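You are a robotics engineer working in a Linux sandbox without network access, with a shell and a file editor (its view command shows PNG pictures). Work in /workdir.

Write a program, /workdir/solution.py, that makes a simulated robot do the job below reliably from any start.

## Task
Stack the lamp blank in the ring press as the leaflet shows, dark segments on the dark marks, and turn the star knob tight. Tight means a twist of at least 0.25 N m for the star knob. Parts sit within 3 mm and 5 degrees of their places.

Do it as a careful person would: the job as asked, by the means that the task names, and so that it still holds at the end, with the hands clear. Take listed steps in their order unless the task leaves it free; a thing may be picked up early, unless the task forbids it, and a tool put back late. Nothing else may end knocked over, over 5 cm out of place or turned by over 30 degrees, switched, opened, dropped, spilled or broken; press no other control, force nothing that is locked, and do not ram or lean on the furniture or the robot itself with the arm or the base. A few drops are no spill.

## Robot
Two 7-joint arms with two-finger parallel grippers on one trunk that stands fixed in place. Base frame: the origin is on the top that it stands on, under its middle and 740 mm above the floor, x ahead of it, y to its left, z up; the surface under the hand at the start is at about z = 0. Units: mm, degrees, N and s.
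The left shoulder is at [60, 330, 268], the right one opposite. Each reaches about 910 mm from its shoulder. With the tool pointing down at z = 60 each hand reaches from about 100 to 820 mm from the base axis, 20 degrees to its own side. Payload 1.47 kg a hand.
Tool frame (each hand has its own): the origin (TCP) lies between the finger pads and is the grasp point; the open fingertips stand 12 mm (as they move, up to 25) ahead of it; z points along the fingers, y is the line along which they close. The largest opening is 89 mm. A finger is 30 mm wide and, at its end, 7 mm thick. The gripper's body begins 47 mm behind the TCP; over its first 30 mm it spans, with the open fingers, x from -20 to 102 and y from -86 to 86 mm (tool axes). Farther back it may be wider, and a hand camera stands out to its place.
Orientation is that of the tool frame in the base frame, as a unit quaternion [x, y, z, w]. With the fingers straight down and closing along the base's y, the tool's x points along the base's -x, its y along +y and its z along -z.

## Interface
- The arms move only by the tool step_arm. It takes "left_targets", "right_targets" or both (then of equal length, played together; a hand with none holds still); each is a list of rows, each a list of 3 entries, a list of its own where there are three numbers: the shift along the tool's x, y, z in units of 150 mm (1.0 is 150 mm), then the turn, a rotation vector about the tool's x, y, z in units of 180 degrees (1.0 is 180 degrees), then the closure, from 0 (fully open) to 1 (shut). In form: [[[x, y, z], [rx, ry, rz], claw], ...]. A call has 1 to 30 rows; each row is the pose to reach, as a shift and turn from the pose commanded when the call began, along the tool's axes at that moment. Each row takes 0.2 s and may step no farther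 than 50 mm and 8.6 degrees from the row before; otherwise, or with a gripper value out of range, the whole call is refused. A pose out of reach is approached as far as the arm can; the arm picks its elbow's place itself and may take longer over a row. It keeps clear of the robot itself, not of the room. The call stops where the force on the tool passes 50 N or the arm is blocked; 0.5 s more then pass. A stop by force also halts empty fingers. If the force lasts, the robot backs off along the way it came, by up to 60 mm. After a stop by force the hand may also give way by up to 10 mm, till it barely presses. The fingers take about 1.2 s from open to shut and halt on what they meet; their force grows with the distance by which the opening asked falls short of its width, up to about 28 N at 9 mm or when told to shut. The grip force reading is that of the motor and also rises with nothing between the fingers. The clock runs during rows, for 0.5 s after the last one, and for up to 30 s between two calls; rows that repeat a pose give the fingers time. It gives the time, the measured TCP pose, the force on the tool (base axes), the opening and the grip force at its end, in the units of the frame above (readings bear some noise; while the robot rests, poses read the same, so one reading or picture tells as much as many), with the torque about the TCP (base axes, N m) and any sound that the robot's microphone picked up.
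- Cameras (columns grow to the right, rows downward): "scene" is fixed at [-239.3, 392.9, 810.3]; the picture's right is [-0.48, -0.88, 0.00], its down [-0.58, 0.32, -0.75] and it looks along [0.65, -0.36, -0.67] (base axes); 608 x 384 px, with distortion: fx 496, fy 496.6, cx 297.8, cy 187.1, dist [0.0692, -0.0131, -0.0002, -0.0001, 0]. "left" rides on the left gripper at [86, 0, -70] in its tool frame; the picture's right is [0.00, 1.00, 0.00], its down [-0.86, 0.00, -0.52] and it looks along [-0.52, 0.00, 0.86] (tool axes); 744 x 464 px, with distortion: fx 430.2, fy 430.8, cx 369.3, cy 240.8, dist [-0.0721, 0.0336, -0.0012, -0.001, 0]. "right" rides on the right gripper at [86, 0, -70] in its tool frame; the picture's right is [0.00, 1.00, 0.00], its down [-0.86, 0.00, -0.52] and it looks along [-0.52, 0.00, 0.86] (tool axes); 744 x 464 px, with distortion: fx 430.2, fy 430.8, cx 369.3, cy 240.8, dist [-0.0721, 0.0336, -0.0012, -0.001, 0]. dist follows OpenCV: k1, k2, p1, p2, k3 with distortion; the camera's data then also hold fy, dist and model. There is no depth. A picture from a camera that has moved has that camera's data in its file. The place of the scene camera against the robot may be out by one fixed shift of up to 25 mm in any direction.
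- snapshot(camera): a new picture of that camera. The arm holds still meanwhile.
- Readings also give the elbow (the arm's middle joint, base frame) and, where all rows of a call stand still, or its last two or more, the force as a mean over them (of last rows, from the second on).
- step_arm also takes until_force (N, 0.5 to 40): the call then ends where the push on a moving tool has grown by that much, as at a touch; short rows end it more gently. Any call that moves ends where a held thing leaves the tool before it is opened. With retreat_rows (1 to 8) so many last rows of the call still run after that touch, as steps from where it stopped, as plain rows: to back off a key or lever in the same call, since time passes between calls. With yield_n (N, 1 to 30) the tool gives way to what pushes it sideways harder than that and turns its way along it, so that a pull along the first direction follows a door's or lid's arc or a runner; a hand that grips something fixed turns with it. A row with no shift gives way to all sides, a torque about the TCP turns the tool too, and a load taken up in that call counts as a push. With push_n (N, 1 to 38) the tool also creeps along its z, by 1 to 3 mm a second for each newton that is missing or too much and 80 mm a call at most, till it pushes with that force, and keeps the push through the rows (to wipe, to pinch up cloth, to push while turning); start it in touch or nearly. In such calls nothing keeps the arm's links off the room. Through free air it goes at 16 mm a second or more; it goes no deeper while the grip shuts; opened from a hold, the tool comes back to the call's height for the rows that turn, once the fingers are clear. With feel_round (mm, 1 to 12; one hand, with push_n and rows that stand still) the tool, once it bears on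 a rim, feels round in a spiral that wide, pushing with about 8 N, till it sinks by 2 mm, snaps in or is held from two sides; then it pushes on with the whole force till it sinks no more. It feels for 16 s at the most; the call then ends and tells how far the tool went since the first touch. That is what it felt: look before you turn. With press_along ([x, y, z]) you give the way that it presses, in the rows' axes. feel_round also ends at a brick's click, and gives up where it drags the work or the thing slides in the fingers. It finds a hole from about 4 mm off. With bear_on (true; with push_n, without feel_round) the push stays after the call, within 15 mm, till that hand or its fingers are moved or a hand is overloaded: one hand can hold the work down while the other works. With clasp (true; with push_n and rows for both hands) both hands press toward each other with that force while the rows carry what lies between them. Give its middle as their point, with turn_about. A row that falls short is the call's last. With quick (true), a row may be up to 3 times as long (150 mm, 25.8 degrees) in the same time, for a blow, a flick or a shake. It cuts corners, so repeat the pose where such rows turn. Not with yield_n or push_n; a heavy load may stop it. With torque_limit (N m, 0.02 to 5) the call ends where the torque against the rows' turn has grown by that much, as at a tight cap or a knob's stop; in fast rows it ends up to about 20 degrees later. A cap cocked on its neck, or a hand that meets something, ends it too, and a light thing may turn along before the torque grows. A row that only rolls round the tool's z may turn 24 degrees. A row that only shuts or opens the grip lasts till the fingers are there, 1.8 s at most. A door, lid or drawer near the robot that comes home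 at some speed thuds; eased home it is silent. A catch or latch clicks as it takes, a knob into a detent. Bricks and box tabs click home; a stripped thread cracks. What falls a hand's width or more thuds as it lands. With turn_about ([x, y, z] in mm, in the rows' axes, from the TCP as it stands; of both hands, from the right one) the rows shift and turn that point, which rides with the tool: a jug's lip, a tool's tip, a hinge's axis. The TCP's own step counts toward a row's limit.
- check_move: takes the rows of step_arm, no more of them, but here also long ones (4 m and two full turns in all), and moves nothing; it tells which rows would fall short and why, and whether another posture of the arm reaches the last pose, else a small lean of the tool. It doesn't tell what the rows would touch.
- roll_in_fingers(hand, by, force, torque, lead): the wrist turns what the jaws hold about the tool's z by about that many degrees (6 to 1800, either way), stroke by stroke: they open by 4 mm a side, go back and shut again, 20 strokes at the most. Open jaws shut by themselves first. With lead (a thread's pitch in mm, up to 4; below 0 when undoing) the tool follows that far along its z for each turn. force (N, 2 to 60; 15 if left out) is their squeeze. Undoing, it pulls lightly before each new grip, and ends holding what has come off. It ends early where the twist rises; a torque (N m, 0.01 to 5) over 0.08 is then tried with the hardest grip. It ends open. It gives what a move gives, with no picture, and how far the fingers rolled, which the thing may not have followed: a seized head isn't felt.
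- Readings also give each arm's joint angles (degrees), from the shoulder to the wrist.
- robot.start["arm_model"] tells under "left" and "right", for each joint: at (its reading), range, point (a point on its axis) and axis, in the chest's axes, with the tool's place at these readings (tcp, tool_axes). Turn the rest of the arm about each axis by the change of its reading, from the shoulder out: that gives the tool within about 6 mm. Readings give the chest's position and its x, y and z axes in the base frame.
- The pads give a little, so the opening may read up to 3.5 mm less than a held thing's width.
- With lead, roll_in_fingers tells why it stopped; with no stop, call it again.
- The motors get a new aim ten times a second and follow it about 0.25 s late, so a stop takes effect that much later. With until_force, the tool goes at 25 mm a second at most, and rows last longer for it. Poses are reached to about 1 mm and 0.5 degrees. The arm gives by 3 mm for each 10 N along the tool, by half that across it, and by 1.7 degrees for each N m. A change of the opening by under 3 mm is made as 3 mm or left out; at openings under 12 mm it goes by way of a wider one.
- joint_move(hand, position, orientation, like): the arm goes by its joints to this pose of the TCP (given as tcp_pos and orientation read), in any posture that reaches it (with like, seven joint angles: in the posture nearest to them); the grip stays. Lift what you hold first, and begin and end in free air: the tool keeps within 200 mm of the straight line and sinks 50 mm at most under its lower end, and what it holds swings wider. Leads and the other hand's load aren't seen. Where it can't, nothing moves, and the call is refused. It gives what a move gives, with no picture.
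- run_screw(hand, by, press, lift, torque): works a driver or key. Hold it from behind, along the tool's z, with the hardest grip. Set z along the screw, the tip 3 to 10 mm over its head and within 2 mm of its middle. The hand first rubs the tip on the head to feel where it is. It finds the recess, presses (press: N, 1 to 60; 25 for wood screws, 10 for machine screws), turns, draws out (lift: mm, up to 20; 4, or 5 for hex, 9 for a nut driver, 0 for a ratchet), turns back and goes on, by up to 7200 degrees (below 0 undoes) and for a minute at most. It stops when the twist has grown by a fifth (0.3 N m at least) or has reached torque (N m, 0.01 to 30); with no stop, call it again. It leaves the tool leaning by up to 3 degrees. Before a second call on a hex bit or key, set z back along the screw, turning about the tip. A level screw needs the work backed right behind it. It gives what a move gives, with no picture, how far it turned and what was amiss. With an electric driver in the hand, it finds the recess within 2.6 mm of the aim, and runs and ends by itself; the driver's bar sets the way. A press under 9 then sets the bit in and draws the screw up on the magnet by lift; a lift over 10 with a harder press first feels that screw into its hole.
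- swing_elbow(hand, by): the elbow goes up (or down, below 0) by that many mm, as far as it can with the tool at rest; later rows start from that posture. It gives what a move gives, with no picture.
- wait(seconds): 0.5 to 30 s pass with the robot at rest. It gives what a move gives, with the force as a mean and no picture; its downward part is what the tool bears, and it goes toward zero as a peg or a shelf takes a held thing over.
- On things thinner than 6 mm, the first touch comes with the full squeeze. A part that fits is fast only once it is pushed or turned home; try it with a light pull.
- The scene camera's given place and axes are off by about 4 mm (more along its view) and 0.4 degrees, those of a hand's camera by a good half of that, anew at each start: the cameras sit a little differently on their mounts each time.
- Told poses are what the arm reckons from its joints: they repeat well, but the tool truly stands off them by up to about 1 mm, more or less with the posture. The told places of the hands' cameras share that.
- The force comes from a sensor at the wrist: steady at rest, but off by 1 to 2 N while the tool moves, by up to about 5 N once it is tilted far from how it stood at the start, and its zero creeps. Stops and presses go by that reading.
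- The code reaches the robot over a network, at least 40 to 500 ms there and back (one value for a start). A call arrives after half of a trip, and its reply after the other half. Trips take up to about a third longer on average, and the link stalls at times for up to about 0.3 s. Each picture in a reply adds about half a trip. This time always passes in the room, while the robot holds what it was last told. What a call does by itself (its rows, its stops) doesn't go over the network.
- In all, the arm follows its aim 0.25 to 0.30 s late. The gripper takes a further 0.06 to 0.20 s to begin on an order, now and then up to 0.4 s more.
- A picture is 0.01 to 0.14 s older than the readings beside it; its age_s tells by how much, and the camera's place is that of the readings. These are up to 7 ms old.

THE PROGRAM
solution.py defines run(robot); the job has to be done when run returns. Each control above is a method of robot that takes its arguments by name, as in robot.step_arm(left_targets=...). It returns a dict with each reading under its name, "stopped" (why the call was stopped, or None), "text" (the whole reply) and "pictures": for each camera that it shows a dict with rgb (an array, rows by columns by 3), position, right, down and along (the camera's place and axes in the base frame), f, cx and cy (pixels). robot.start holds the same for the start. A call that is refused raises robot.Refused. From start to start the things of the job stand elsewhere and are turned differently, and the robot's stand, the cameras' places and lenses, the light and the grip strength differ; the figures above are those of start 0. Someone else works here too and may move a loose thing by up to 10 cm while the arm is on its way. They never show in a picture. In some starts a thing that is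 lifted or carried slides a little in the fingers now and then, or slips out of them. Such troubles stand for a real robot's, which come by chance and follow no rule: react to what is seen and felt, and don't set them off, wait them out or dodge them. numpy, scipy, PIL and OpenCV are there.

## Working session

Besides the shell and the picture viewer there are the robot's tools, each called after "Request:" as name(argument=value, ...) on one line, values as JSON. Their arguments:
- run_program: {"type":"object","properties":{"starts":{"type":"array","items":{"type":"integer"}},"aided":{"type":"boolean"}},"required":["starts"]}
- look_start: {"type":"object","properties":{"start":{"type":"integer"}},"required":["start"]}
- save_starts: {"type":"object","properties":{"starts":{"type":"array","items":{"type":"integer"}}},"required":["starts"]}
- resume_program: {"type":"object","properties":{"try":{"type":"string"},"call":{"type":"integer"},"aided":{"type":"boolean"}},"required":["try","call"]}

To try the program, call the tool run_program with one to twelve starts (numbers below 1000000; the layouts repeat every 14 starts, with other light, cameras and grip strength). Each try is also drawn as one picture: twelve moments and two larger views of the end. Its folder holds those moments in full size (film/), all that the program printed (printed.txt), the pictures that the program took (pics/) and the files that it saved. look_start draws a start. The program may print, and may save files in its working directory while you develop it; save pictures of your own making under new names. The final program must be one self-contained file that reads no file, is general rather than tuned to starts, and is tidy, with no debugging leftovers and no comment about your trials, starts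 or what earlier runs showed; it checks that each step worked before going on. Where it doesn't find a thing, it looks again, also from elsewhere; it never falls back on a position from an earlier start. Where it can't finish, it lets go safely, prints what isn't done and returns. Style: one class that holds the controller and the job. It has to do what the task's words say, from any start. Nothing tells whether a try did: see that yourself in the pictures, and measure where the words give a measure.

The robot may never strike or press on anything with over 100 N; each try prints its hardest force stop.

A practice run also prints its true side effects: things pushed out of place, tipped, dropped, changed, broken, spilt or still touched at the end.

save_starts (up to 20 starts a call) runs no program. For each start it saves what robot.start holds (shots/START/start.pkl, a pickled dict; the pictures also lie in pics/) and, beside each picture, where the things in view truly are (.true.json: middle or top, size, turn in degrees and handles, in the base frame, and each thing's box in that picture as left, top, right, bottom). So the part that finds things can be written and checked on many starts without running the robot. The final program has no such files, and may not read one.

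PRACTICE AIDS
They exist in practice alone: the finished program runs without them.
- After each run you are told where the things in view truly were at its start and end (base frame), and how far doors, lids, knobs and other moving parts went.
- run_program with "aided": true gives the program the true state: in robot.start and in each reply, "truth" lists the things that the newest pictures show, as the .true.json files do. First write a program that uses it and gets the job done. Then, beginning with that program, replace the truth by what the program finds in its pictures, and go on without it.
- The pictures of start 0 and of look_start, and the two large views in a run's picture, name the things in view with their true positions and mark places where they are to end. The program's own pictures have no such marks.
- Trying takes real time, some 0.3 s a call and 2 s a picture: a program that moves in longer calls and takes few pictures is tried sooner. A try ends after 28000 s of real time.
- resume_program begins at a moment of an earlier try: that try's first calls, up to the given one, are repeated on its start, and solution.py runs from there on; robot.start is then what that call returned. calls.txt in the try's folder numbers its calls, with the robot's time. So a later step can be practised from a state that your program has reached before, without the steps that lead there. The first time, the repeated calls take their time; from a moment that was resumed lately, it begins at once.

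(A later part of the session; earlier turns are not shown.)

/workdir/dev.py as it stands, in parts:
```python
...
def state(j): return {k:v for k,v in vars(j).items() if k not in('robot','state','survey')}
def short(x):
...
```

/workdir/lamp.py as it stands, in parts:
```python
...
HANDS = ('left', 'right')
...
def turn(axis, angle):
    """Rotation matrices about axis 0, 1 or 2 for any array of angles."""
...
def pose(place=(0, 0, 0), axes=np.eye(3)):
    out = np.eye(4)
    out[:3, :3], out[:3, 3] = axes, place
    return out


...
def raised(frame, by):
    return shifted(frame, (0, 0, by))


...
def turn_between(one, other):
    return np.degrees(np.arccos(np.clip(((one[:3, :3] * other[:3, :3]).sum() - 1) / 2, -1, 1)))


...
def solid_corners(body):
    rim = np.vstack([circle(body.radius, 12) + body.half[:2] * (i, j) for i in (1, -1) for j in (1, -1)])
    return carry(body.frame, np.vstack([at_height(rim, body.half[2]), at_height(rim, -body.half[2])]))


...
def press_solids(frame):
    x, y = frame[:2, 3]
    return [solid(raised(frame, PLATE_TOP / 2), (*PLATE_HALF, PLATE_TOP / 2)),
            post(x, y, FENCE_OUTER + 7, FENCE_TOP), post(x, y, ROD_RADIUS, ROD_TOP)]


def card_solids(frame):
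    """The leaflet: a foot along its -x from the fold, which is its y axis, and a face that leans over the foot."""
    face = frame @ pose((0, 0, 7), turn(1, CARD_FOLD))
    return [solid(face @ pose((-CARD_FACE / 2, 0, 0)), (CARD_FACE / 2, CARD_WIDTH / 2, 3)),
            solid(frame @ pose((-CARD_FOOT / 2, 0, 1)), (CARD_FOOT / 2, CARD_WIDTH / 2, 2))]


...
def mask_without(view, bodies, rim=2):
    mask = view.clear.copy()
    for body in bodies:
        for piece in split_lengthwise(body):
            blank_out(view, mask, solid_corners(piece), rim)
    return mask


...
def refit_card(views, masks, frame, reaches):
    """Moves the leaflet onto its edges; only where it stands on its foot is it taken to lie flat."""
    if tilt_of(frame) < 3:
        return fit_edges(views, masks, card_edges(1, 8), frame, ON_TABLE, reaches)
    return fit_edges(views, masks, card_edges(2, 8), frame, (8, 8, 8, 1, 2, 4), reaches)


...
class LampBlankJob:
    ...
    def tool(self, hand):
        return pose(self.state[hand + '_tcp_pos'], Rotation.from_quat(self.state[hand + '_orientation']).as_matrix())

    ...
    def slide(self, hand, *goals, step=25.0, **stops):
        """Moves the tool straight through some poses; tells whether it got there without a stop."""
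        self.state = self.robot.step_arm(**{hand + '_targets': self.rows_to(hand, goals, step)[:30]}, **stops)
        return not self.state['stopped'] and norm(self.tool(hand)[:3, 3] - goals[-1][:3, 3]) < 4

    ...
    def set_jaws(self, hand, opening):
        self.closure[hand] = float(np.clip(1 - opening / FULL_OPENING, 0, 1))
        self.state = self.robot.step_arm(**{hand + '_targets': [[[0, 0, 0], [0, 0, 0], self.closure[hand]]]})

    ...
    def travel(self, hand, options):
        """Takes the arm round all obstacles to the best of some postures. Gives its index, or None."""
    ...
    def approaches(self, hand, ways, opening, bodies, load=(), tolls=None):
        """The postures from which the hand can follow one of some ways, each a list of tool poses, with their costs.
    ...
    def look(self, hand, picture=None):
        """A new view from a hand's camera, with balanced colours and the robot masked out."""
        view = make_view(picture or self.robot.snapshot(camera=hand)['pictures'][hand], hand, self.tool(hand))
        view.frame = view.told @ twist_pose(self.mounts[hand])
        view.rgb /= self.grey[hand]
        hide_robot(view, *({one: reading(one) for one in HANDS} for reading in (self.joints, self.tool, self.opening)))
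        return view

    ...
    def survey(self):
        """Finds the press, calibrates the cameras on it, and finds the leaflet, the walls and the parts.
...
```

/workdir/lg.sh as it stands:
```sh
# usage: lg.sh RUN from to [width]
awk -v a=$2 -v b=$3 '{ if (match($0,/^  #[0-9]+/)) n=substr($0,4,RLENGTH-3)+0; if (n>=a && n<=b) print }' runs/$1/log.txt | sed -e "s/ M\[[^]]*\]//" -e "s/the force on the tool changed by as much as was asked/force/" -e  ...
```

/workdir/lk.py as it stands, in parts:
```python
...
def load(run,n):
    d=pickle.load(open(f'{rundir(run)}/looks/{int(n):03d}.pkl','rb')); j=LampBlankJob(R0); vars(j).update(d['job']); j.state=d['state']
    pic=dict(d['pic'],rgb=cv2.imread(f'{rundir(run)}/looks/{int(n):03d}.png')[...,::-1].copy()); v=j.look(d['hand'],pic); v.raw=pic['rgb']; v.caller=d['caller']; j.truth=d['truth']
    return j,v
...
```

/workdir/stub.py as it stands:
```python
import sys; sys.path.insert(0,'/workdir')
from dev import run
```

View /workdir/runs/032_start74/film.png

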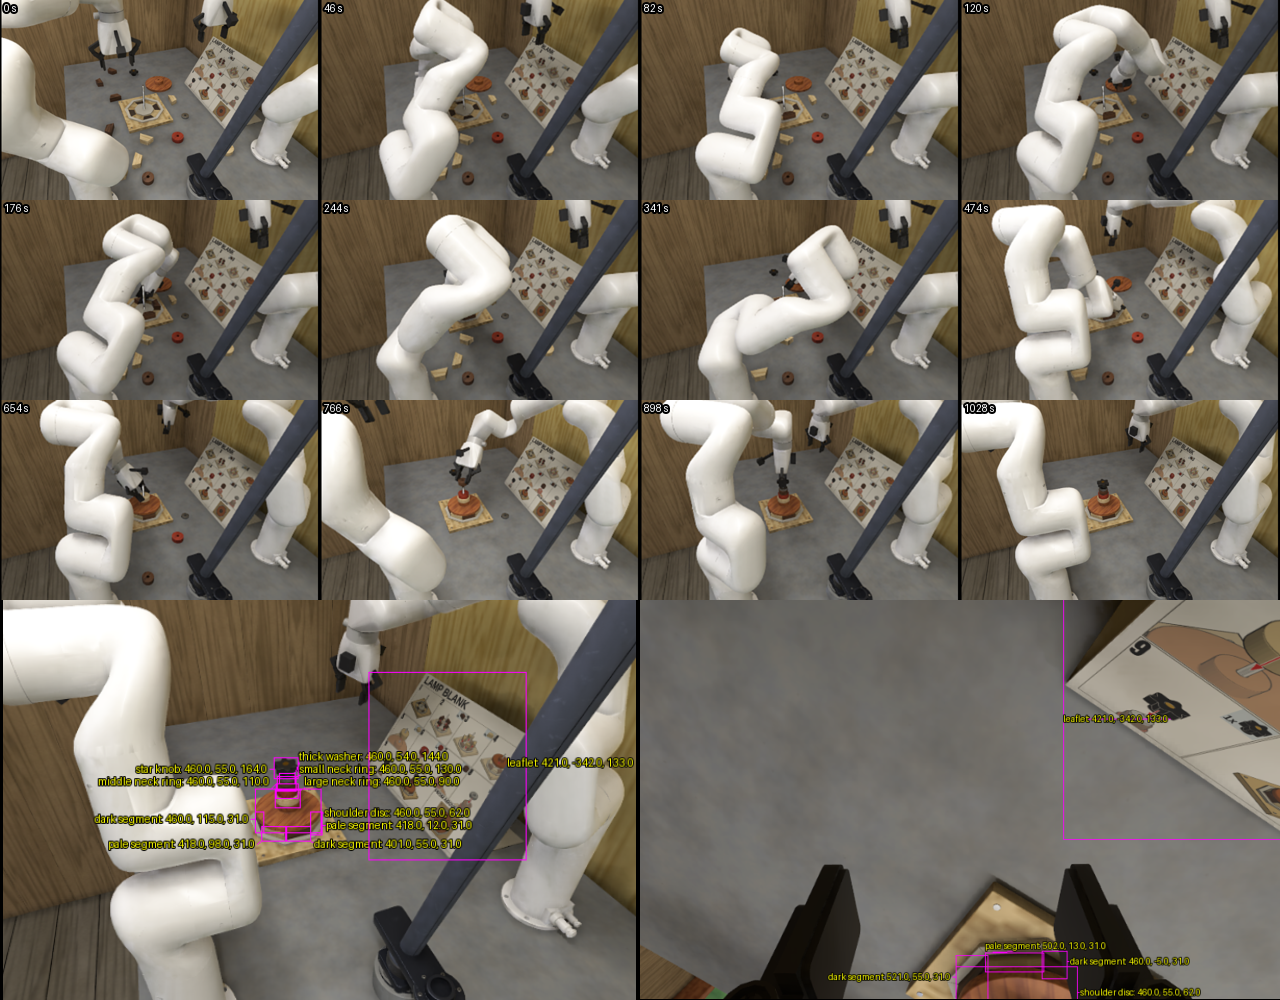

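```bash
cd /workdir && cp stub.py solution.py && cp lamp.py /tmp/lamp_safe032.py && cp lamp.py lamp_safe032.py && ls runs/032_start74 && cat runs/032_start74/printed.txt && bash lg.sh 031_start66 500 580 200 | head -120
```

```text
calls.txt
film
film.png
pics
printed.txt
solution.py
Done.
  #500 t832 step_ r 2  p[465.3  51.7 236.5] F[ 0.7 -0.4 -0.6] op48.0 g0.0  
 leave_seated[(459.5,54.5,140.0 y60.0) 209.60 (465.3,51.7,236.0 y150.1 t138.9)] -> None
 put_in -> None [19s]
=== state 500 stack 13 loose 1 unseen 410
 plan -> plan[left star knob(654.3,108.4,-0.0 y47.4) lean0 w56.0 play18 c58 spotNone]
pick(plan[left star knob(654.3,108.4,-0.0 y47.4) lean0 w56.0 play18 c58 spotNone]) real798
  #501 t834 step_ l 1  p[395.8 125.8 524.4] F[-0.8  0.3  0. ] op74.0 g0.0  
  #502 t836 joint r  dq1 p[ 510.2 -124.5  324.6] F[ 0.6  0.  -0.4] op48.0 g0.0  
  #503 t837 joint r  dq2 p[ 464.3 -296.   431.2] F[ 0.6 -0.2  0. ] op48.0 g0.0  
  #504 t839 joint l  dq2 p[487.6  61.2 441.7] F[-0.5 -0.3 -0.1] op74.0 g0.2  
  #505 t841 joint l  dq1 p[588.3  52.7 291.7] F[-1.1  0.5 -0.3] op74.0 g0.0  
  #506 t842 joint l  dq0 p[654.  108.7  97.4] F[-0.4  0.1 -0.4] op74.0 g0.0  
  #507 look left by pick
  upd star knob(653.2,109.4,-0.0 y47.2) by 1.5 true [653.0, 110.0, 15.0] yaw-133 tilt0
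  #508 t844 step_ l 1  p[653.6 108.6  76.3] F[-0.5 -0.4  0. ] op74.0 g0.1  
  #509 t847 step_ l 11 {uf6} p[653.5 110.   35.5] F[-0.6  0.  -0.3] op74.0 g0.0  
  #510 t849 step_ l 1  p[653.3 109.2  35.5] F[-0.4 -0.2 -0.1] op55.6 g26.8  
  #511 t850 step_ l 6  p[652.9 110.1  98. ] F[-0.4  0.2 -0.9] op55.6 g26.9  
  #512 look left by check_hold
 fit_hold change [-0.1  0.1 -0.1  0.   0.  -0. ] world (653.0,110.2,62.6 y-12.9 t0.3) true [653.0, 110.0, 78.0] yaw-133 tilt0
 pick -> True [16s]
put_in() real814
  #513 t853 joint l  dq1 p[615.4  55.6 105.1] F[-0.6  0.1 -0.6] op55.6 g27.5  
  #514 t854 joint l  dq2 p[569.9   4.7 135.9] F[-0.9  0.1 -0.9] op55.6 g27.2  
  #515 t855 joint l  dq1 p[501.3 -27.2 135.2] F[-1.  -0.2 -0.7] op55.6 g26.9  
  #516 t857 joint l  dq1 p[372.9 -33.5 145.6] F[-0.1  0.1 -0.9] op55.6 g27.3  
  #517 t860 step_ l 6 {uf6} p[373.7 -33.5  83.8] F[-0.5 -0.1 -0.2] op55.6 g27.2  
CHAOS drop star knob (373.5,-33.5,48.3 y81.4)
  #518 t861 step_ l 1  p[373.8 -33.6  83.9] F[-0.6  0.3 -0.3] op80.4 g0.0  
  #519 t863 step_ l 6  p[373.7 -33.1 146.1] F[-1.1  0.1 -0.4] op80.4 g0.1  
 suspect[[373.7 -33.1 146.1] 200] -> None
  #520 t864 step_ l 1  p[373.7 -33.2 146. ] F[-0.8  0.1 -0.6] op59.5 g0.1  
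 lose[left] -> None
 put_in -> None [13s]
=== state 520 stack 13 loose 0 unseen 789
search(star knob) real826
  #521 t867 joint l  dq0 p[462.8 -17.2 203.5] F[-0.8 -0.1  0.1] op59.5 g0.1  
  #522 t868 joint l  dq3 p[549.9 103.4 236.7] F[-0.8  0.1  0.1] op59.5 g0.1  
  #523 t870 joint l  dq5 p[599.7 242.8 269.4] F[-0.8  0.  -0.1] op59.5 g0.1  
  #524 t872 joint r  dq2 p[ 433.7 -106.   364.5] F[ 0.7 -0.2 -0.5] op48.0 g0.1  
  #525 t873 joint r  dq4 p[323.2  42.5 287.9] F[ 0.5 -0.2 -0.1] op47.5 g0.0  
  #526 look right by look_from
 find_stray star knob views1 score 0.66 (355.4,-116.6,5.5 y37.5 t30.3) c [ 352.  -109.9   18.4] true [354.0, -116.0, 15.0] yaw-141 tilt180
  #527 t880 joint r  dq2 p[ 414.4 -153.3  170. ] F[ 0.8 -0.4 -0.4] op47.5 g0.0  
  #528 look right by look_from
 find_stray star knob views2 score 0.57 (353.7,-115.0,31.0 y-140.5 t177.8) c [ 353.9 -115.5   16. ] true [354.0, -116.0, 15.0] yaw-141 tilt180
  #529 t884 joint r  dq0 p[ 481.3 -220.4  336.7] F[ 0.7 -0.2 -0.2] op48.0 g0.0  
  #530 t886 joint r  dq0 p[ 462.1 -338.3  492.7] F[ 0.8 -0.2 -0.4] op48.0 g0.1  
  #531 t888 joint l  dq1 p[545.6  71.  229.4] F[-0.8  0.3 -0.4] op59.5 g0.1  
  #532 t890 joint l  dq2 p[440.1 -69.6 192.6] F[-0.9  0.3 -0.7] op59.5 g0.0  
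  #533 t892 joint l  dq1 p[ 299.6 -168.5  167.4] F[-0.7 -0.4 -0.1] op59.5 g0.0  
  #534 look left by look_from
 find_stray star knob views3 score 0.59 (353.3,-115.4,30.4 y38.5 t179.1) c [ 353.4 -115.6   15.4] true [354.0, -116.0, 15.0] yaw-141 tilt180
 examine[star knob [view]] -> star knob(353.3,-115.4,30.4 y38.5 t179.1) [19s]
 note[star knob(353.3,-115.4,30.4 y38.5 t179.1)] -> None
 search -> None [28s]
=== state 534 stack 13 loose 1 unseen 448
 plan -> plan[left star knob(353.3,-115.4,30.4 y38.5 t179.1) lean150 w56.0 play18 c226 spot(450.0,270.0,0.0 y0.0)]
pick(plan[left star knob(353.3,-115.4,30.4 y38.5 t179.1) lean150 w56.0 play18 c226 spot(450.0,270.0,0.0 y0.0)]) real856
  #535 t897 step_ l 1  p[ 299.3 -169.3  167.2] F[-0.5  0.2  0.1] op73.6 g0.1  
  #536 t900 joint l  dq2 p[ 357.3 -116.8   90.3] F[-0.6  0.3 -0.4] op73.6 g0.1  
  #537 look left by pick
  #538 t901 step_ l 1  p[ 358.1 -117.2   69.5] F[-0.6  0.2  0.2] op73.6 g0.0  
  #539 t904 step_ l 11 {uf6} p[ 357.1 -116.5   28.1] F[-0.1  0.3 -0.6] op73.6 g0.0  
  #540 t906 step_ l 1  p[ 357.4 -116.5   28.3] F[-0.4  0.2 -0.6] op55.6 g27.1  
  #541 t907 step_ l 6  p[ 357.5 -117.    72. ] F[ 0.1  0.3 -0.2] op28.1 g1.6 STOP stopped in row 5: the held thing left the tool 
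 suspect[[ 357.5 -117.    72. ] 200] -> None
  #542 t909 step_ l 1  p[ 357.4 -117.    72. ] F[-0.4  0.4 -0.4] op59.5 g0.0  
 lose[left] -> None
 pick -> False [11s]
=== state 542 stack 13 loose 0 unseen 770
search(star knob) real867
  #543 t912 joint l  dq0 p[500.6 -43.3 178.9] F[-0.6 -0.3 -0.6] op59.5 g0.1  
  #544 t914 joint l  dq0 p[602.7  80.1 301.2] F[-1.   0.6 -0.2] op59.5 g0.1  
  #545 t916 joint l  dq1 p[646.1 237.1 423.8] F[-0.9  0.3 -0.2] op59.5 g0.0  
  #546 t917 joint r  dq3 p[ 464.8 -156.1  365.6] F[ 1.  -0.2  0.1] op48.0 g0.1  
  #547 t919 joint r  dq2 p[361.7 -28.4 227.4] F[ 0.7 -0.5 -0.4] op48.0 g0.1  
  #548 look right by look_from
 find_stray star knob views1 score 0.57 (357.8,-116.1,4.7 y157.4 t26.0) c [ 358.7 -109.6   18.2] true [359.0, -115.0, 15.0] yaw-143 tilt180
  #549 t923 joint r  dq1 p[ 369.1 -135.7  357.2] F[ 0.8 -0.4 -0.5] op48.0 g0.0  
  #550 t924 joint r  dq1 p[ 293.9 -249.1  470. ] F[ 0.6 -0.2 -0.4] op48.0 g0.0  
  #551 t926 joint r  dq1 p[ 144.5 -331.2  540.8] F[ 1.  -0.1 -0.3] op48.0 g0.0  
  #552 t927 joint l  dq2 p[601.3  55.8 338.9] F[-0.5  0.5 -0.5] op59.5 g0.0  
  #553 t928 joint l  dq4 p[498.1 -89.3 252.1] F[-0.6 -0.2 -0.1] op59.5 g0.0  
  #554 t930 joint l  dq0 p[ 352.6 -187.9  168.3] F[-1.4  0.2  0. ] op59.5 g0.1  
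  #555 look left by look_from
 find_stray star knob views2 score 0.61 (358.6,-114.9,30.5 y-83.1 t178.8) c [ 358.6 -115.2   15.5] true [359.0, -115.0, 15.0] yaw-143 tilt180
  #556 t935 joint l  dq1 p[ 434.3 -114.5  166.6] F[-0.8  0.1 -0.4] op59.5 g0.1  
  #557 look left by look_from
 find_stray star knob views3 score 0.59 (358.6,-115.0,30.5 y37.1 t178.9) c [ 358.6 -115.3   15.5] true [359.0, -115.0, 15.0] yaw-143 tilt180
 examine[star knob [view]] -> star knob(358.6,-115.0,30.5 y37.1 t178.9) [17s]
 note[star knob(358.6,-115.0,30.5 y37.1 t178.9)] -> None
 search -> None [26s]
=== state 557 stack 13 loose 1 unseen 426
 plan -> plan[left star knob(358.6,-115.0,30.5 y37.1 t178.9) lean150 w56.0 play18 c217 spot(450.0,270.0,0.0 y0.0)]
pick(plan[left star knob(358.6,-115.0,30.5 y37.1 t178.9) lean150 w56.0 play18 c217 spot(450.0,270.0,0.0 y0.0)]) real895
  #558 t941 step_ l 1  p[ 434.7 -113.5  166.5] F[-0.9  0.4 -0.6] op73.6 g0.1  
  #559 t942 joint l  dq1 p[ 363.3 -116.3   91. ] F[-0.5  0.4 -0.8] op73.6 g0.1  
  #560 look left by pick
  #561 t943 step_ l 1  p[ 362.9 -116.1   68.4] F[-0.7  0.1 -0.4] op73.6 g0.0  
  #562 t946 step_ l 10 {uf6} p[ 362.2 -115.9   28.6] F[-0.4 -0.1 -0.3] op73.6 g0.0  
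  #563 t948 step_ l 1  p[ 362.3 -116.1   29. ] F[0.  0.  0.3] op55.6 g26.9  
  #564 t950 step_ l 6  p[ 363.4 -116.    90.3] F[-0.9  0.1 -1.2] op55.6 g26.7  
  #565 look left by check_hold
 pick -> True [11s]
 TRAVEL FAILED left
 carry_to[(450.0,270.0,0.0 y0.0)] -> None
 TRAVEL FAILED left
 carry_to[(450.0,270.0,0.0 y0.0)] -> None
 TRAVEL FAILED left
 carry_to[(540.0,270.0,0.0 y0.0)] -> None
  #566 t961 joint r  dq2 p[ 169.3 -257.5  484.2] F[ 0.7 -0.3 -0.6] op48.0 g0.1  
  #567 t962 joint r  dq0 p[ 184.8 -226.2  480.1] F[ 0.9 -0.5 -0.5] op48.0 g0.1  
  #568 t964 joint r  dq0 p[ 155.2 -301.8  400.7] F[ 1.2 -0.2 -0.4] op47.5 g0.0  
  #569 joint_move REFUSED it found no way there; nothing moved
     from [ 49.  -22.8  12.6 132.4 -23.4 145.5 -24. ] to [ 67.5 -22.   13.3 166.9 -41.  150.4  42.1] p [ 167.7 -367.1  397.2] slack 5 idx80 sink5
  #570 t966 joint r  dq2 p[ 156.5 -340.3  392.5] F[ 1.1  0.  -0.4] op48.0 g0.0  
  #571 joint_move REFUSED it found no way there; nothing moved
     from [ 56.6 -22.5  14.5 149.7 -32.6 147.6   8.1] to [ 67.5 -22.   13.3 166.9 -41.  150.4  42.1] p [ 167.7 -367.1  397.2] slack 5 idx80 sink0
  #572 t967 joint r  dq1 p[ 161.5 -355.6  393.6] F[ 1.  -0.4 -0.4] op47.5 g0.0  
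```

Request:
look_start(start=3)

```text
t: 0.0
left_tcp_pos: [314.6, 233.2, 389.0]
left_orientation: [0.0, 1.0, -0.001, 0.002]
left_wrist_force: [0.0, 0.0, 0.0]
left_wrist_torque: [0.0, 0.0, 0.0]
left_opening: 88.8
left_grip_force: 0.0
left_joint angles: [58.2, -42.8, -21.7, 122.9, -14.7, 97.4, -140.0]
left_elbow: [-9.9, 478.9, 515.8]
right_tcp_pos: [460.8, -43.8, 359.9]
right_orientation: [0.001, 1.0, 0.0, 0.0]
right_wrist_force: [0.0, 0.0, 0.0]
right_wrist_torque: [0.0, 0.0, 0.0]
right_opening: 88.8
right_grip_force: 0.1
right_joint angles: [26.6, 3.3, 9.3, 91.6, -0.5, 85.2, -144.0]
right_elbow: [116.8, -291.9, 557.9]
chest position: [-0.0, -0.0, 268.1]
chest axes: [[1.0, -0.0004, 0.0], [0.0004, 1.0, 0.0], [0.0, 0.0, 1.0]]
pictures: runs/033_start3/pics/000_scene.png, runs/033_start3/pics/000_right.png, runs/033_start3/pics/000_left.png
```

```bash
cd /workdir && ls shots/3 shots/3/pics && python3 - <<'E'
import json,glob
for n in (3,17,31,45,59,73,1003):
    seen={}
    for f in glob.glob(f'shots/{n}/pics/*.true.json')+glob.glob(f'shots/{n}/*.true.json'):
        T=json.load(open(f)); T=T['things'] if isinstance(T,dict) else T
        for t in T: seen[(t['name'],tuple(t.get('centre',t.get('top',()))))]=t
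    print(n, n%14, len(seen))
    for k,t in sorted(seen.items()):
        if n==3 or 'leaf' in k[0]: print('  ',{a:b for a,b in t.items() if a!='box'})
E
grep -n "card" src/a_geo.py src/d_find.py src/c_fit.py src/b_vis.py | head -40
```

```text
shots/3:
pics
start.pkl

shots/3/pics:
000_left.json
000_left.png
000_left.true.json
000_right.json
000_right.png
000_right.true.json
000_scene.json
000_scene.png
000_scene.true.json
3 3 14
   {'name': 'dark segment', 'centre': [589.0, 152.0, 13.0], 'size': [62.0, 30.0, 26.0], 'yaw': -39.0, 'tilt': 0, 'foot_top_z': [0.0, 26.0]}
   {'name': 'dark segment', 'centre': [683.0, 337.0, 13.0], 'size': [62.0, 30.0, 26.0], 'yaw': 138.0, 'tilt': 0, 'foot_top_z': [0.0, 26.0]}
   {'name': 'dark segment', 'centre': [807.0, 263.0, 13.0], 'size': [62.0, 30.0, 26.0], 'yaw': -7.0, 'tilt': 0, 'foot_top_z': [0.0, 26.0]}
   {'name': 'dark segment', 'centre': [840.0, 77.0, 13.0], 'size': [62.0, 30.0, 26.0], 'yaw': 23.0, 'tilt': 0, 'foot_top_z': [0.0, 26.0]}
   {'name': 'large neck ring', 'centre': [120.0, 61.0, 10.0], 'size': [58.0, 58.0, 20.0], 'yaw': 68.0, 'tilt': 0, 'foot_top_z': [0.0, 20.0]}
   {'name': 'leaflet', 'centre': [633.0, -52.0, 87.0], 'size': [420.0, 193.0, 265.0], 'yaw': -95.0, 'tilt': 104, 'foot_top_z': [-39.0, 213.0]}
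   {'name': 'middle neck ring', 'centre': [307.0, -123.0, 10.0], 'size': [50.0, 50.0, 20.0], 'yaw': 53.0, 'tilt': 0, 'foot_top_z': [0.0, 20.0]}
   {'name': 'pale segment', 'centre': [-105.0, 172.0, 13.0], 'size': [62.0, 30.0, 26.0], 'yaw': -3.0, 'tilt': 0, 'foot_top_z': [0.0, 26.0]}
   {'name': 'pale segment', 'centre': [33.0, 121.0, 13.0], 'size': [62.0, 30.0, 26.0], 'yaw': 54.0, 'tilt': 0, 'foot_top_z': [0.0, 26.0]}
   {'name': 'pale segment', 'centre': [223.0, 1.0, 13.0], 'size': [62.0, 30.0, 26.0], 'yaw': -7.0, 'tilt': 0, 'foot_top_z': [0.0, 26.0]}
   {'name': 'pale segment', 'centre': [257.0, 199.0, 13.0], 'size': [62.0, 30.0, 26.0], 'yaw': -61.0, 'tilt': 0, 'foot_top_z': [0.0, 26.0]}
   {'name': 'shoulder disc', 'centre': [630.0, -58.0, 18.0], 'size': [156.0, 156.0, 36.0], 'yaw': -115.0, 'tilt': 0, 'foot_top_z': [0.0, 36.0]}
   {'name': 'small neck ring', 'centre': [213.0, 119.0, 10.0], 'size': [42.0, 42.0, 20.0], 'yaw': 39.0, 'tilt': 0, 'foot_top_z': [0.0, 20.0]}
   {'name': 'thick washer', 'centre': [205.0, -67.0, 5.0], 'size': [36.0, 36.0, 9.0], 'yaw': 41.0, 'tilt': 0, 'foot_top_z': [0.0, 9.0]}
17 3 15
   {'name': 'leaflet', 'centre': [633.0, -52.0, 87.0], 'size': [420.0, 193.0, 265.0], 'yaw': -95.0, 'tilt': 104, 'foot_top_z': [-39.0, 213.0]}
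31 3 13
   {'name': 'leaflet', 'centre': [633.0, -52.0, 87.0], 'size': [420.0, 193.0, 265.0], 'yaw': -95.0, 'tilt': 104, 'foot_top_z': [-39.0, 213.0]}
45 3 14
   {'name': 'leaflet', 'centre': [633.0, -52.0, 87.0], 'size': [420.0, 193.0, 265.0], 'yaw': -95.0, 'tilt': 104, 'foot_top_z': [-39.0, 213.0]}
59 3 14
   {'name': 'leaflet', 'centre': [633.0, -52.0, 87.0], 'size': [420.0, 193.0, 265.0], 'yaw': -95.0, 'tilt': 104, 'foot_top_z': [-39.0, 213.0]}
73 3 14
   {'name': 'leaflet', 'centre': [633.0, -52.0, 87.0], 'size': [420.0, 193.0, 265.0], 'yaw': -95.0, 'tilt': 104, 'foot_top_z': [-39.0, 213.0]}
1003 9 14
   {'name': 'leaflet', 'centre': [438.0, -338.0, 133.0], 'size': [420.0, 193.0, 265.0], 'yaw': 175.0, 'tilt': 0, 'foot_top_z': [0.0, 265.0]}
src/a_geo.py:310:def card_solids(frame):
src/d_find.py:12:def card_edges(panels, spacing):
src/d_find.py:15:    for panel in card_solids(np.eye(4))[:panels]:
src/d_find.py:21:def find_card(views, masks):
src/d_find.py:27:        rest, edges = pose(axes=turn(1, pitch)), card_edges(panels, 30)
src/d_find.py:48:    fits = [(score, *refit_card(views, masks, guess, (12, 9, 6, 4, 3, 2, 2))) for score, guess in guesses]
src/d_find.py:53:def refit_card(views, masks, frame, reaches):
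src/d_find.py:56:        return fit_edges(views, masks, card_edges(1, 8), frame, ON_TABLE, reaches)
src/d_find.py:57:    return fit_edges(views, masks, card_edges(2, 8), frame, (8, 8, 8, 1, 2, 4), reaches)
```

View /workdir/runs/033_start3/pics/000_scene.png

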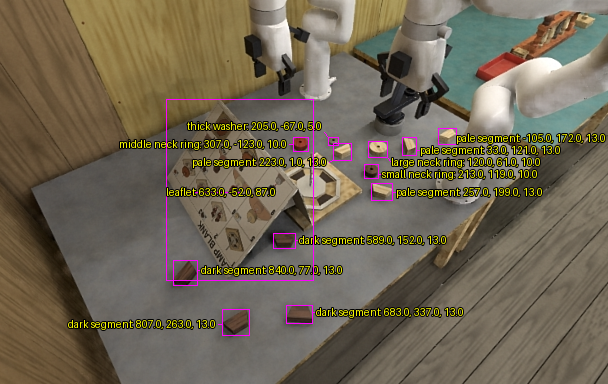

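View /workdir/runs/033_start3/pics/000_right.png

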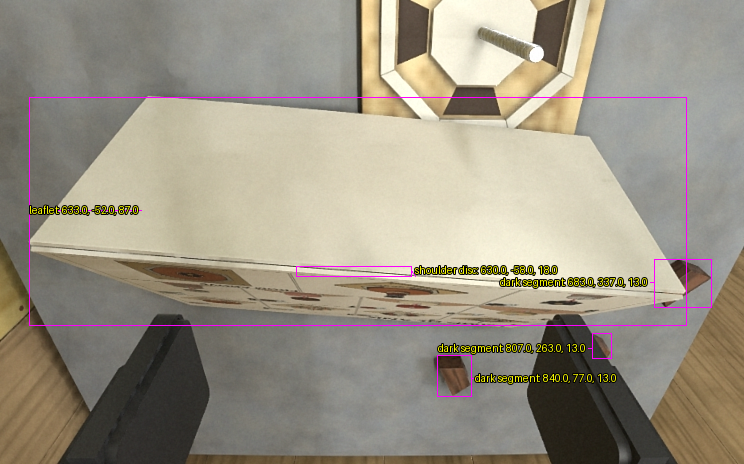

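```bash
cd /workdir && cat src/a_geo.py && sed -n 1,60p src/d_find.py
```

```text
"""Stacks the lamp blank in the ring press and turns the star knob tight.

Lengths are in mm, angles in degrees, forces in N; a pose is a 4 x 4 matrix in the base frame.
"""
from itertools import islice
from types import SimpleNamespace as Record

import cv2
import numpy as np
from scipy.spatial import ConvexHull
from scipy.spatial.transform import Rotation

# ---------------------------------------------------------------- the press and the parts

PLATE_HALF, PLATE_TOP, FENCE_TOP, ROD_RADIUS, ROD_TOP = (115.0, 105.0), 18.0, 25.3, 5.0, 160.5
HUB_APOTHEM, FENCE_INNER, FENCE_OUTER, SLOT_RADIUS = 44.0, 76.0, 88.0, 60.0
TAN_OCTANT = np.tan(np.pi / 8)
HOLE_RADIUS = 5.4

# Colours are ranges of brightness (the table's is 1), of yellowness and of the redness that goes beyond it.
DARK_WOOD, PALE_WOOD = ((0.08, 1.25), (0.02, 0.28), (0.022, 0.15)), ((0.6, 2.6), (0.05, 0.22), (-0.05, 0.022))
KINDS = {
    'dark segment': Record(width=30.0, height=26.0, colour=DARK_WOOD),
    'pale segment': Record(width=30.0, height=26.0, colour=PALE_WOOD),
    'shoulder disc': Record(width=53.0, height=36.0, colour=((0.1, 1.4), (0.09, 0.36), (0.03, 0.2))),
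    'large ring': Record(width=58.0, height=20.0, colour=PALE_WOOD),
    'middle ring': Record(width=50.0, height=20.0, colour=((0.2, 1.4), (0.0, 0.22), (0.16, 0.45))),
    'small ring': Record(width=42.0, height=20.0, colour=DARK_WOOD),
    'washer': Record(width=36.0, height=9.0, colour=((0.3, 3.0), (-0.08, 0.15), (-0.08, 0.07))),
    'star knob': Record(width=56.0, height=30.0, colour=((0.0, 1.2), (-0.06, 0.14), (-0.06, 0.07))),
}
ORDER = ['dark segment'] * 4 + ['pale segment'] * 4 + list(KINDS)[2:]
WOODEN = list(KINDS)[:6]
DISC_RADIUS, DISC_PLATE = 78.0, 16.0
KNOB_TIP, KNOB_VALLEY, KNOB_HUB, KNOB_NECK = 27.5, 19.0, 11.0, 15.0
THREAD_PITCH = 1.5
CARD_WIDTH, CARD_FACE, CARD_FOOT, CARD_FOLD = 420.0, 290.0, 193.0, 60.0

# ---------------------------------------------------------------- the robot

HANDS = ('left', 'right')
SHOULDER = {'left': np.array([60.0, 330.0, 268.0]), 'right': np.array([60.0, -330.0, 268.0])}
JOINT_SIGN = {'left': np.array([-1, 1, -1, 1, -1, 1, -1.0]), 'right': np.ones(7)}
JOINT_RANGE = np.array([[-175, 175], [-116, 118], [-175, 175], [-3, 181], [-175, 175], [-95, 178], [-175, 175.0]])
UPPER_ARM, FOREARM, HAND = np.array([52.5, 0, 293]), np.array([-77.5, 0, 342.5]), np.array([-76, 0, 246.8])
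FULL_OPENING = 89.0
CAMERA_PLACE, CAMERA_AXIS = np.array([85.7, 0, -70.3]), np.array([-0.52, 0, 0.854])

# Balls that cover the left arm: link, centre in the link's axes, radius. The right arm is its mirror image.
ARM_BALLS = np.array([
    (0, 0, 0, -215, 58), (0, 0, 0, -150, 55), (0, 0, 0, -80, 55), (0, 0, 0, 0, 56), (0, 0, -45, 0, 54),
    (1, 0, -82, 0, 60), (1, 0, -84, 55, 54), (1, 0, -82, 105, 54), (1, 0, -45, 105, 52), (1, 0, 0, 105, 56),
    (1, 0, 0, 165, 50), (2, -52, 0, -85, 48), (2, -42, -5, -42, 50), (2, 0, 0, 0, 50), (3, 0, 62, 0, 54),
    (3, -40, 68, 45, 46), (3, -77, 60, 92, 52), (3, -77, 0, 95, 50), (3, -77, 0, 150, 46), (4, 0, 0, -150, 46),
    (4, 0, 25, -100, 42), (4, 0, 50, -52, 38), (4, 0, 48, 0, 44), (5, 0, 0, 0, 44), (5, -40, 0, 5, 48),
    (5, -76, 0, 0, 50), (5, -76, 0, 50, 44), (5, -76, 0, 90, 42)], float)
BALL_LINK = ARM_BALLS[:, 0].astype(int)


# ---------------------------------------------------------------- geometry

def turn(axis, angle):
    """Rotation matrices about axis 0, 1 or 2 for any array of angles."""
    angle = np.radians(angle)
    i, j = (axis + 1) % 3, (axis + 2) % 3
    out = np.zeros(np.shape(angle) + (3, 3))
    out[..., axis, axis] = 1
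    out[..., i, i] = out[..., j, j] = np.cos(angle)
    out[..., j, i] = np.sin(angle)
    out[..., i, j] = -out[..., j, i]
    return out


def wrap(angle, period=360.0):
    return (angle + period / 2) % period - period / 2


def norm(vectors):
    return np.sqrt((np.asarray(vectors) ** 2).sum(-1))


def pose(place=(0, 0, 0), axes=np.eye(3)):
    out = np.eye(4)
    out[:3, :3], out[:3, 3] = axes, place
    return out


def flat_pose(x, y, yaw=0.0, z=0.0):
    return pose((x, y, z), turn(2, yaw))


def twist_pose(six):
    return pose(six[:3], Rotation.from_rotvec(six[3:], degrees=True).as_matrix())


def levelled(frame):
    return flat_pose(*frame[:2, 3], yaw_of(frame), frame[2, 3])


def inverse(frame):
    return pose(-frame[:3, 3] @ frame[:3, :3], frame[:3, :3].T)


def carry(frame, points):
    return np.asarray(points, float) @ frame[:3, :3].T + frame[:3, 3]


def shifted(frame, by):
    return pose(frame[:3, 3] + by, frame[:3, :3])


def raised(frame, by):
    return shifted(frame, (0, 0, by))


def yaw_of(frame):
    return np.degrees(np.arctan2(frame[1, 0], frame[0, 0]))


def tilt_of(frame):
    return np.degrees(np.arccos(np.clip(frame[2, 2], -1, 1)))


def on_table(frame):
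    """Whether a part's pose is that of one lying flat on the table."""
    return tilt_of(frame) < 5 and frame[2, 3] < 4


def turn_between(one, other):
    return np.degrees(np.arccos(np.clip(((one[:3, :3] * other[:3, :3]).sum() - 1) / 2, -1, 1)))


def moved_by(one, other):
    """How far a part's rim moves from one pose to another."""
    corners = box_corners((-20, -20, 0), (20, 20, 25))
    return norm(carry(one, corners) - carry(other, corners)).max()


def apart(one, other):
    """Distance of two poses as seen from above."""
    return norm(one[:2, 3] - other[:2, 3])


def tool_axes(yaw, lean=0.0):
    """Fingers down; a positive lean tips the hand toward yaw, which brings its camera over the fingertips."""
    return turn(2, yaw) @ np.diag([-1.0, 1.0, -1.0]) @ turn(1, lean)


def circle(radius, count=24):
    angle = np.arange(count) * 2 * np.pi / count
    return np.stack([np.cos(angle), np.sin(angle)], 1) * np.reshape(radius, (-1, 1))


def oblong(half_x, half_y):
    return np.array([(-1, -1), (1, -1), (1, 1), (-1, 1.0)]) * (half_x, half_y)


def octagon(apothem):
    return circle(apothem / np.cos(np.pi / 8), 8) @ turn(2, 22.5)[:2, :2].T


def trapezium(inner, outer, inset=0.0):
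    near, far = inner * TAN_OCTANT - inset, outer * TAN_OCTANT - inset
    return np.array([(inner, -near), (outer, -far), (outer, far), (inner, near)])


def at_height(outline, z):
    return np.c_[outline, np.full(len(outline), z)]


def prisms(kind):
    """A part's shape from its foot up, as (outline, bottom, top). A segment's x points away from the rod."""
    size = KINDS[kind]
    if 'segment' in kind:
        return [(trapezium(45, 75) - (SLOT_RADIUS, 0), 0, size.height)]
    if kind == 'shoulder disc':
        return [(circle(DISC_RADIUS, 48), 0, DISC_PLATE), (circle(size.width / 2, 36), DISC_PLATE, size.height)]
    if kind == 'star knob':
        lobes = np.tile([KNOB_TIP, KNOB_TIP - 1.2, KNOB_VALLEY + 1, KNOB_VALLEY, KNOB_VALLEY + 1, KNOB_TIP - 1.2], 6)
        return [(circle(KNOB_HUB), 0, KNOB_NECK), (circle(lobes, 36), KNOB_NECK, size.height)]
    return [(circle(size.width / 2, 36), 0, size.height)]


MARKS = [trapezium(47, 73, 2) @ turn(2, 90 * k)[:2, :2].T for k in range(4)]
FENCES = [trapezium(FENCE_INNER, FENCE_OUTER) @ turn(2, 45 * k)[:2, :2].T for k in range(8)]
PRESS_PRISMS = ([(oblong(*PLATE_HALF), 0, PLATE_TOP)] + [(mark, PLATE_TOP, PLATE_TOP + 0.1) for mark in MARKS]
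                + [(outline, PLATE_TOP, FENCE_TOP) for outline in FENCES + [octagon(HUB_APOTHEM)]])


def placed(shape, frame):
    """The prisms of a thing that lies flat, in the base frame."""
    return [(carry(frame, at_height(outline, 0))[:, :2], frame[2, 3] + bottom, frame[2, 3] + top)
            for outline, bottom, top in shape]


def box_corners(low, high):
    return np.array([(x, y, z) for x in (low[0], high[0]) for y in (low[1], high[1]) for z in (low[2], high[2])], float)


# ---------------------------------------------------------------- kinematics

def link_frames(hand, joints):
    """Origins and axes of the seven links; the last is the tool frame."""
    angles = np.asarray(joints, float) * JOINT_SIGN[hand] + (0, 0, 0, 0, 0, 0, 180)
    axes = [turn(2, angles[..., 0])]
    for k in range(1, 7):
        axes.append(axes[-1] @ turn(2 - k % 2, angles[..., k]))
    shoulder = SHOULDER[hand] + 0 * angles[..., :3]
    elbow = shoulder + axes[2] @ UPPER_ARM
    wrist = elbow + axes[3] @ FOREARM
    tcp = wrist + axes[5] @ HAND
    return np.stack([shoulder, shoulder, elbow, elbow, wrist, wrist, tcp], -2), np.stack(axes, -3)


def tool_pose(hand, joints):
    origins, axes = link_frames(hand, joints)
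    return pose(origins[6], axes[6])


def postures(hand, tool, rolls=np.arange(-168, 169, 3.0), margin=6.0):
    """All sets of joint angles that reach a tool pose, for the given values of the last joint."""
    t7 = rolls * JOINT_SIGN[hand][6]
    r6 = tool[:3, :3] @ turn(2, -t7 - 180)
    back = np.einsum('nij,ni->nj', r6, SHOULDER[hand] - tool[:3, 3] + r6 @ HAND)
    upper, fore = norm(UPPER_ARM), norm(FOREARM)
    cosine = (norm(back) ** 2 - upper ** 2 - fore ** 2) / (2 * upper * fore)
    t7, r6, back, cosine = (a[np.abs(cosine) < 1] for a in (t7, r6, back, cosine))
    t4 = np.degrees(np.arccos(cosine) + np.arctan2(UPPER_ARM[0], UPPER_ARM[2]) - np.arctan2(FOREARM[0], FOREARM[2]))
    chord = -(FOREARM + turn(1, -t4) @ UPPER_ARM)
    cosine = chord[:, 2] / np.hypot(back[:, 0], back[:, 2])
    t7, r6, back, t4, chord, cosine = (np.concatenate([a[np.abs(cosine) < 1]] * 2)
                                       for a in (t7, r6, back, t4, chord, cosine))
    t6 = np.degrees(np.arccos(cosine) * np.repeat([1, -1], len(t7) // 2) - np.arctan2(back[:, 0], back[:, 2]))
    t6 = wrap(t6 - 40) + 40
    back = np.einsum('nij,nj->ni', turn(1, t6), back)
    t5 = wrap(np.degrees(np.arctan2(0, chord[:, 0]) - np.arctan2(back[:, 1], back[:, 0])))
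    r3 = r6 @ turn(1, -t6) @ turn(2, -t5) @ turn(1, -t4)
    t1 = np.degrees(np.arctan2(r3[:, 1, 2], r3[:, 0, 2]))
    t2 = np.degrees(np.arccos(np.clip(r3[:, 2, 2], -1, 1)))
    t3 = np.degrees(np.arctan2(r3[:, 2, 1], -r3[:, 2, 0]))
    joints = np.vstack([np.c_[t1, t2, t3, t4, t5, t6, t7],
                        np.c_[wrap(t1 + 180), -t2, wrap(t3 + 180), t4, t5, t6, t7]]) * JOINT_SIGN[hand]
    return joints[((joints > JOINT_RANGE[:, 0] + margin) & (joints < JOINT_RANGE[:, 1] - margin)).all(1)]


def fingertip(opening):
    """How far the fingertips stand ahead of the TCP."""
    return -30 + np.sqrt(55 ** 2 - (opening / 2 - 9) ** 2)


def finger_boxes(opening):
    """The two fingers and their linkages as boxes (low corner, high corner) in tool axes."""
    tip, inner = fingertip(opening), opening / 2
    boxes = []
    for half, near, far, back, front in ((15, 0, 7, 11, 0), (15, 0, 14, 41, 11), (9, 2, 28, 56, 38), (8, 8, 42, 68, 52),
                                         (8, 16, 55 - 0.13 * opening, 86, 66)):
        for side in (1, -1):
            low, high = sorted((side * (inner + near), side * (inner + far)))
            boxes.append(((-half, low, tip - back), (half, high, tip - front)))
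    return boxes


BODY_BOXES = [((-20, -52, -80), (27, 52, -47)), ((-56, -30, -120), (-20, 30, -80)), ((-32, -50, -150), (36, 50, -80)),
              ((72, -14, -98), (106, 14, -68)), ((36, -12, -128), (76, 12, -92))]


def arm_balls(hand, joints):
    origins, axes = link_frames(hand, joints)
    local = ARM_BALLS[:, 1:4] * (1, 1 if hand == 'left' else -1, 1)
    return origins[..., BALL_LINK, :] + np.einsum('...nij,nj->...ni', axes[..., BALL_LINK, :, :], local)


# ---------------------------------------------------------------- obstacles

def solid(frame, half, radius=0.0, skin=0.0):
    """A box whose upright edges are rounded; with no width, a cylinder of that radius. A skin adds to it all round."""
    return Record(frame=frame, half=np.array(half, float), radius=radius, skin=skin)


def post(x, y, radius, top, bottom=0.0, skin=0.0):
    return solid(flat_pose(x, y, z=(top + bottom) / 2), (0, 0, (top - bottom) / 2), radius, skin)


def gap_to(body, points):
    """Signed distance of points from a solid."""
    beyond = np.abs((points - body.frame[:3, 3]) @ body.frame[:3, :3]) - body.half
    x, y, z = beyond[..., 0], beyond[..., 1], beyond[..., 2]
    side = np.hypot(np.maximum(x, 0), np.maximum(y, 0)) + np.minimum(np.maximum(x, y), 0) - body.radius
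    return np.hypot(np.maximum(side, 0), np.maximum(z, 0)) + np.minimum(np.maximum(side, z), 0) - body.skin


def solid_corners(body):
    rim = np.vstack([circle(body.radius, 12) + body.half[:2] * (i, j) for i in (1, -1) for j in (1, -1)])
    return carry(body.frame, np.vstack([at_height(rim, body.half[2]), at_height(rim, -body.half[2])]))


def part_solids(kind, frame):
    if 'segment' in kind:
        return [solid(frame @ pose((0, 0, 13)), (15, 31, 13))]
    return [solid(frame @ pose((0, 0, (top + bottom) / 2)), (0, 0, (top - bottom) / 2), norm(outline).max())
            for outline, bottom, top in prisms(kind)]


def press_solids(frame):
    x, y = frame[:2, 3]
    return [solid(raised(frame, PLATE_TOP / 2), (*PLATE_HALF, PLATE_TOP / 2)),
            post(x, y, FENCE_OUTER + 7, FENCE_TOP), post(x, y, ROD_RADIUS, ROD_TOP)]


def card_solids(frame):
    """The leaflet: a foot along its -x from the fold, which is its y axis, and a face that leans over the foot."""
    face = frame @ pose((0, 0, 7), turn(1, CARD_FOLD))
    return [solid(face @ pose((-CARD_FACE / 2, 0, 0)), (CARD_FACE / 2, CARD_WIDTH / 2, 3)),
            solid(frame @ pose((-CARD_FOOT / 2, 0, 1)), (CARD_FOOT / 2, CARD_WIDTH / 2, 2))]


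TRUNK = [post(0, 0, 46, 48), solid(pose((-10, 0, 78)), (82, 31, 34)),
         solid(pose((-77.5, 0, 410), turn(1, -14.5)), (0, 0, 335), 23), solid(pose((-170, 0, 800)), (80, 80, 80))]
PEDESTALS = {hand: [post(*SHOULDER[hand][:2], 65, 14), post(*SHOULDER[hand][:2], 49, 210),
                    solid(flat_pose(*SHOULDER[hand][:2] - (70, 0), z=35), (30, 25, 25))] for hand in HANDS}
# The robot keeps its hands 20 mm off a hull round each pedestal.
HULLS = [post(*SHOULDER[hand][:2], radius, top, skin=14.8) for hand in HANDS for radius, top in ((61, 77), (49.5, 210))]


# ---------------------------------------------------------------- finding things

def paper_image(view):
    """Rises from the table, the floor and the walls to the leaflet's paper; its print is mostly closed over."""
    bright, warm = tones(cv2.blur(view.rgb, (3, 3)))
    paper = np.log(bright + 0.1) + 3 * np.minimum(warm, 0.12 - warm)
    return cv2.GaussianBlur(cv2.morphologyEx(paper, cv2.MORPH_CLOSE, np.ones((9, 9), np.uint8)), (0, 0), 3)


def card_edges(panels, spacing):
    """The outlines of the leaflet's face and, for two panels, of its foot, less the fold between them."""
    edges = []
    for panel in card_solids(np.eye(4))[:panels]:
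        rows = edges_of(oblong(*panel.half[:2]), 0, spacing, (0, 0.3, 0.9))
        edges.append(carry_edges(panel.frame, rows[(rows[:, 4] < 0.5) | (panels == 1)]))
    return np.vstack(edges)


def find_card(views, masks):
    """The leaflet's pose, standing on its foot or pitched like a tent; None if it isn't seen."""
    images = [paper_image(view) for view in views]
    masks = [cv2.erode(mask, np.ones((15, 15), np.uint8)) for mask in masks]
    step, rim, half, origin, slopes, guesses = 8.0, 46, 776.0, flat_pose(250, 0), {}, []
    for pitch, panels in ((0.0, 1), (258.0, 2)):
        rest, edges = pose(axes=turn(1, pitch)), card_edges(panels, 30)
        rest = raised(rest, 7 - carry(rest, edges[:, :3])[:, 2].min())
        points = carry(rest, edges[:, :3])
        inward = np.where(np.abs(edges[:, 4:5]) > 0.5, (1, 0, 0), (0, 1, 0)) * np.sign(points.mean(0) - points)
        for z in set(points[:, 2].round()):
            grid, total, count = level_grid(origin, half + rim * step, step, z), 0, 0
            for view, image, mask in zip(views, images, masks):
                pixels = project(view, grid)
                slope, seen = np.array(np.gradient(sample(image, pixels))[::-1]), sample(mask, pixels).astype(np.float32)
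                total, count = total + seen * slope / (np.hypot(*slope) + 0.05), count + seen
            slopes[z] = total / (count + 0.5)
        size, scores = round(2 * half / step) + 1, []
        for yaw in range(0, 360, 3):
            total = np.zeros((size, size), np.float32)
            for (x, y, z), (dx, dy, _) in zip(points @ turn(2, yaw).T, (inward @ turn(2, yaw).T).astype(np.float32)):
                row, column = round(y / step) + rim, round(x / step) + rim
                slope = slopes[z.round()][:, row:row + size, column:column + size]
                total += dx * slope[0] + dy * slope[1]
            _, score, _, (column, row) = cv2.minMaxLoc(total / len(points))
            scores.append((score, origin @ flat_pose(column * step - half, row * step - half, yaw) @ rest))
        guesses += sorted(scores, key=lambda item: -item[0])[:3]
    fits = [(score, *refit_card(views, masks, guess, (12, 9, 6, 4, 3, 2, 2))) for score, guess in guesses]
    _, frame, share, count = max(fits, key=lambda fit: fit[0] * fit[2] * fit[3] / (fit[3] + 40))
    return frame if share > 0.5 and count > 50 else None


def refit_card(views, masks, frame, reaches):
    """Moves the leaflet onto its edges; only where it stands on its foot is it taken to lie flat."""
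    if tilt_of(frame) < 3:
        return fit_edges(views, masks, card_edges(1, 8), frame, ON_TABLE, reaches)
    return fit_edges(views, masks, card_edges(2, 8), frame, (8, 8, 8, 1, 2, 4), reaches)


def find_table(views, masks, press):
```

```bash
cd /workdir && cat > s6.py <<'E'
j.survey()
log('card',j.card, 'press',fmt(j.press), j.sides)
for b in card_solids(j.card): log(solid_corners(b).min(0),solid_corners(b).max(0))
log([short(p) for p in j.loose])
pickle.dump(state(j),open('/workdir/st/%03d.pkl'%robot.n,'wb'))
ways=[]
for side in (0,180):
    T=j.card@pose((0,0,3),turn(1,-60))@pose((0,0,6),turn(2,side))
    ways.append([raised(T,70),T])
log([fmt(w[1]) for w in ways],ways[0][1])
for h in HANDS:
    o=j.approaches(h,ways,60,[]); log(h,short(o))
h='right'; o=j.approaches(h,ways,60,[])
j.set_jaws(h,60)
i=j.travel(h,o); T=ways[o.index[i]][1]
v=j.look(h)
F,sh,c=refit_card([v],[mask_without(v,press_solids(j.press))],j.card,(9,6,4,3,2,2)); log('refit',sh,c,F[:3,3]-j.card[:3,3],turn_between(F,j.card))
j.slide(h,T,step=4,until_force=5)
j.look(h)
j.set_jaws(h,0)
j.state=robot.wait(seconds=1)
j.slide(h,raised(j.tool(h),30),step=3)
j.state=robot.wait(seconds=1)
j.look(h)
j.slide(h,raised(j.tool(h),40),step=6)
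j.state=robot.wait(seconds=10)
j.look(h)
robot.snapshot(camera='scene')
j.state=robot.wait(seconds=20)
j.look(h)
E
echo '{"script":"/workdir/s6.py"}' > conf.json; mkdir -p st
```

```text
(no output)
```

Request:
run_program(starts=[3], aided=true)

```text
start 3: the program ran to its end; ended at 81 s after 30 calls; force stops 0; side effects: none; picture: runs/034_start3/film.png
truly, at the start (base frame, mm): dark segment middle [589.0, 152.0, 13.0], turned -39.0 degrees; pale segment middle [223.0, 1.0, 13.0], turned -7.0 degrees; dark segment middle [840.0, 77.0, 13.0], turned 23.0 degrees; pale segment middle [33.0, 121.0, 13.0], turned 54.0 degrees; dark segment middle [683.0, 337.0, 13.0], turned 138.0 degrees; pale segment middle [-105.0, 172.0, 13.0], turned -3.0 degrees; dark segment middle [807.0, 263.0, 13.0], turned -7.0 degrees; pale segment middle [257.0, 199.0, 13.0], turned -61.0 degrees; shoulder disc middle [630.0, -58.0, 18.0], turned -115.0 degrees; large neck ring middle [120.0, 61.0, 10.0], turned 68.0 degrees; middle neck ring middle [307.0, -123.0, 10.0], turned 53.0 degrees; small neck ring middle [213.0, 119.0, 10.0], turned 39.0 degrees; thick washer middle [205.0, -67.0, 5.0], turned 41.0 degrees; leaflet middle [633.0, -52.0, 87.0], turned -95.0 degrees
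truly, at the end (base frame, mm): dark segment middle [589.0, 152.0, 13.0], turned -39.0 degrees; pale segment middle [223.0, 1.0, 13.0], turned -7.0 degrees; dark segment middle [840.0, 77.0, 13.0], turned 23.0 degrees; pale segment middle [33.0, 121.0, 13.0], turned 54.0 degrees; dark segment middle [683.0, 337.0, 13.0], turned 138.0 degrees; pale segment middle [-105.0, 172.0, 13.0], turned -3.0 degrees; dark segment middle [807.0, 263.0, 13.0], turned -7.0 degrees; pale segment middle [257.0, 199.0, 13.0], turned -61.0 degrees; large neck ring middle [120.0, 61.0, 10.0], turned 68.0 degrees; middle neck ring middle [307.0, -123.0, 10.0], turned 53.0 degrees; small neck ring middle [213.0, 119.0, 10.0], turned 39.0 degrees; thick washer middle [205.0, -67.0, 5.0], turned 41.0 degrees; star knob middle [683.0, 103.0, 15.0], turned 158.0 degrees; leaflet middle [634.0, -52.0, 87.0], turned -95.0 degrees
stack 0 real 76
```

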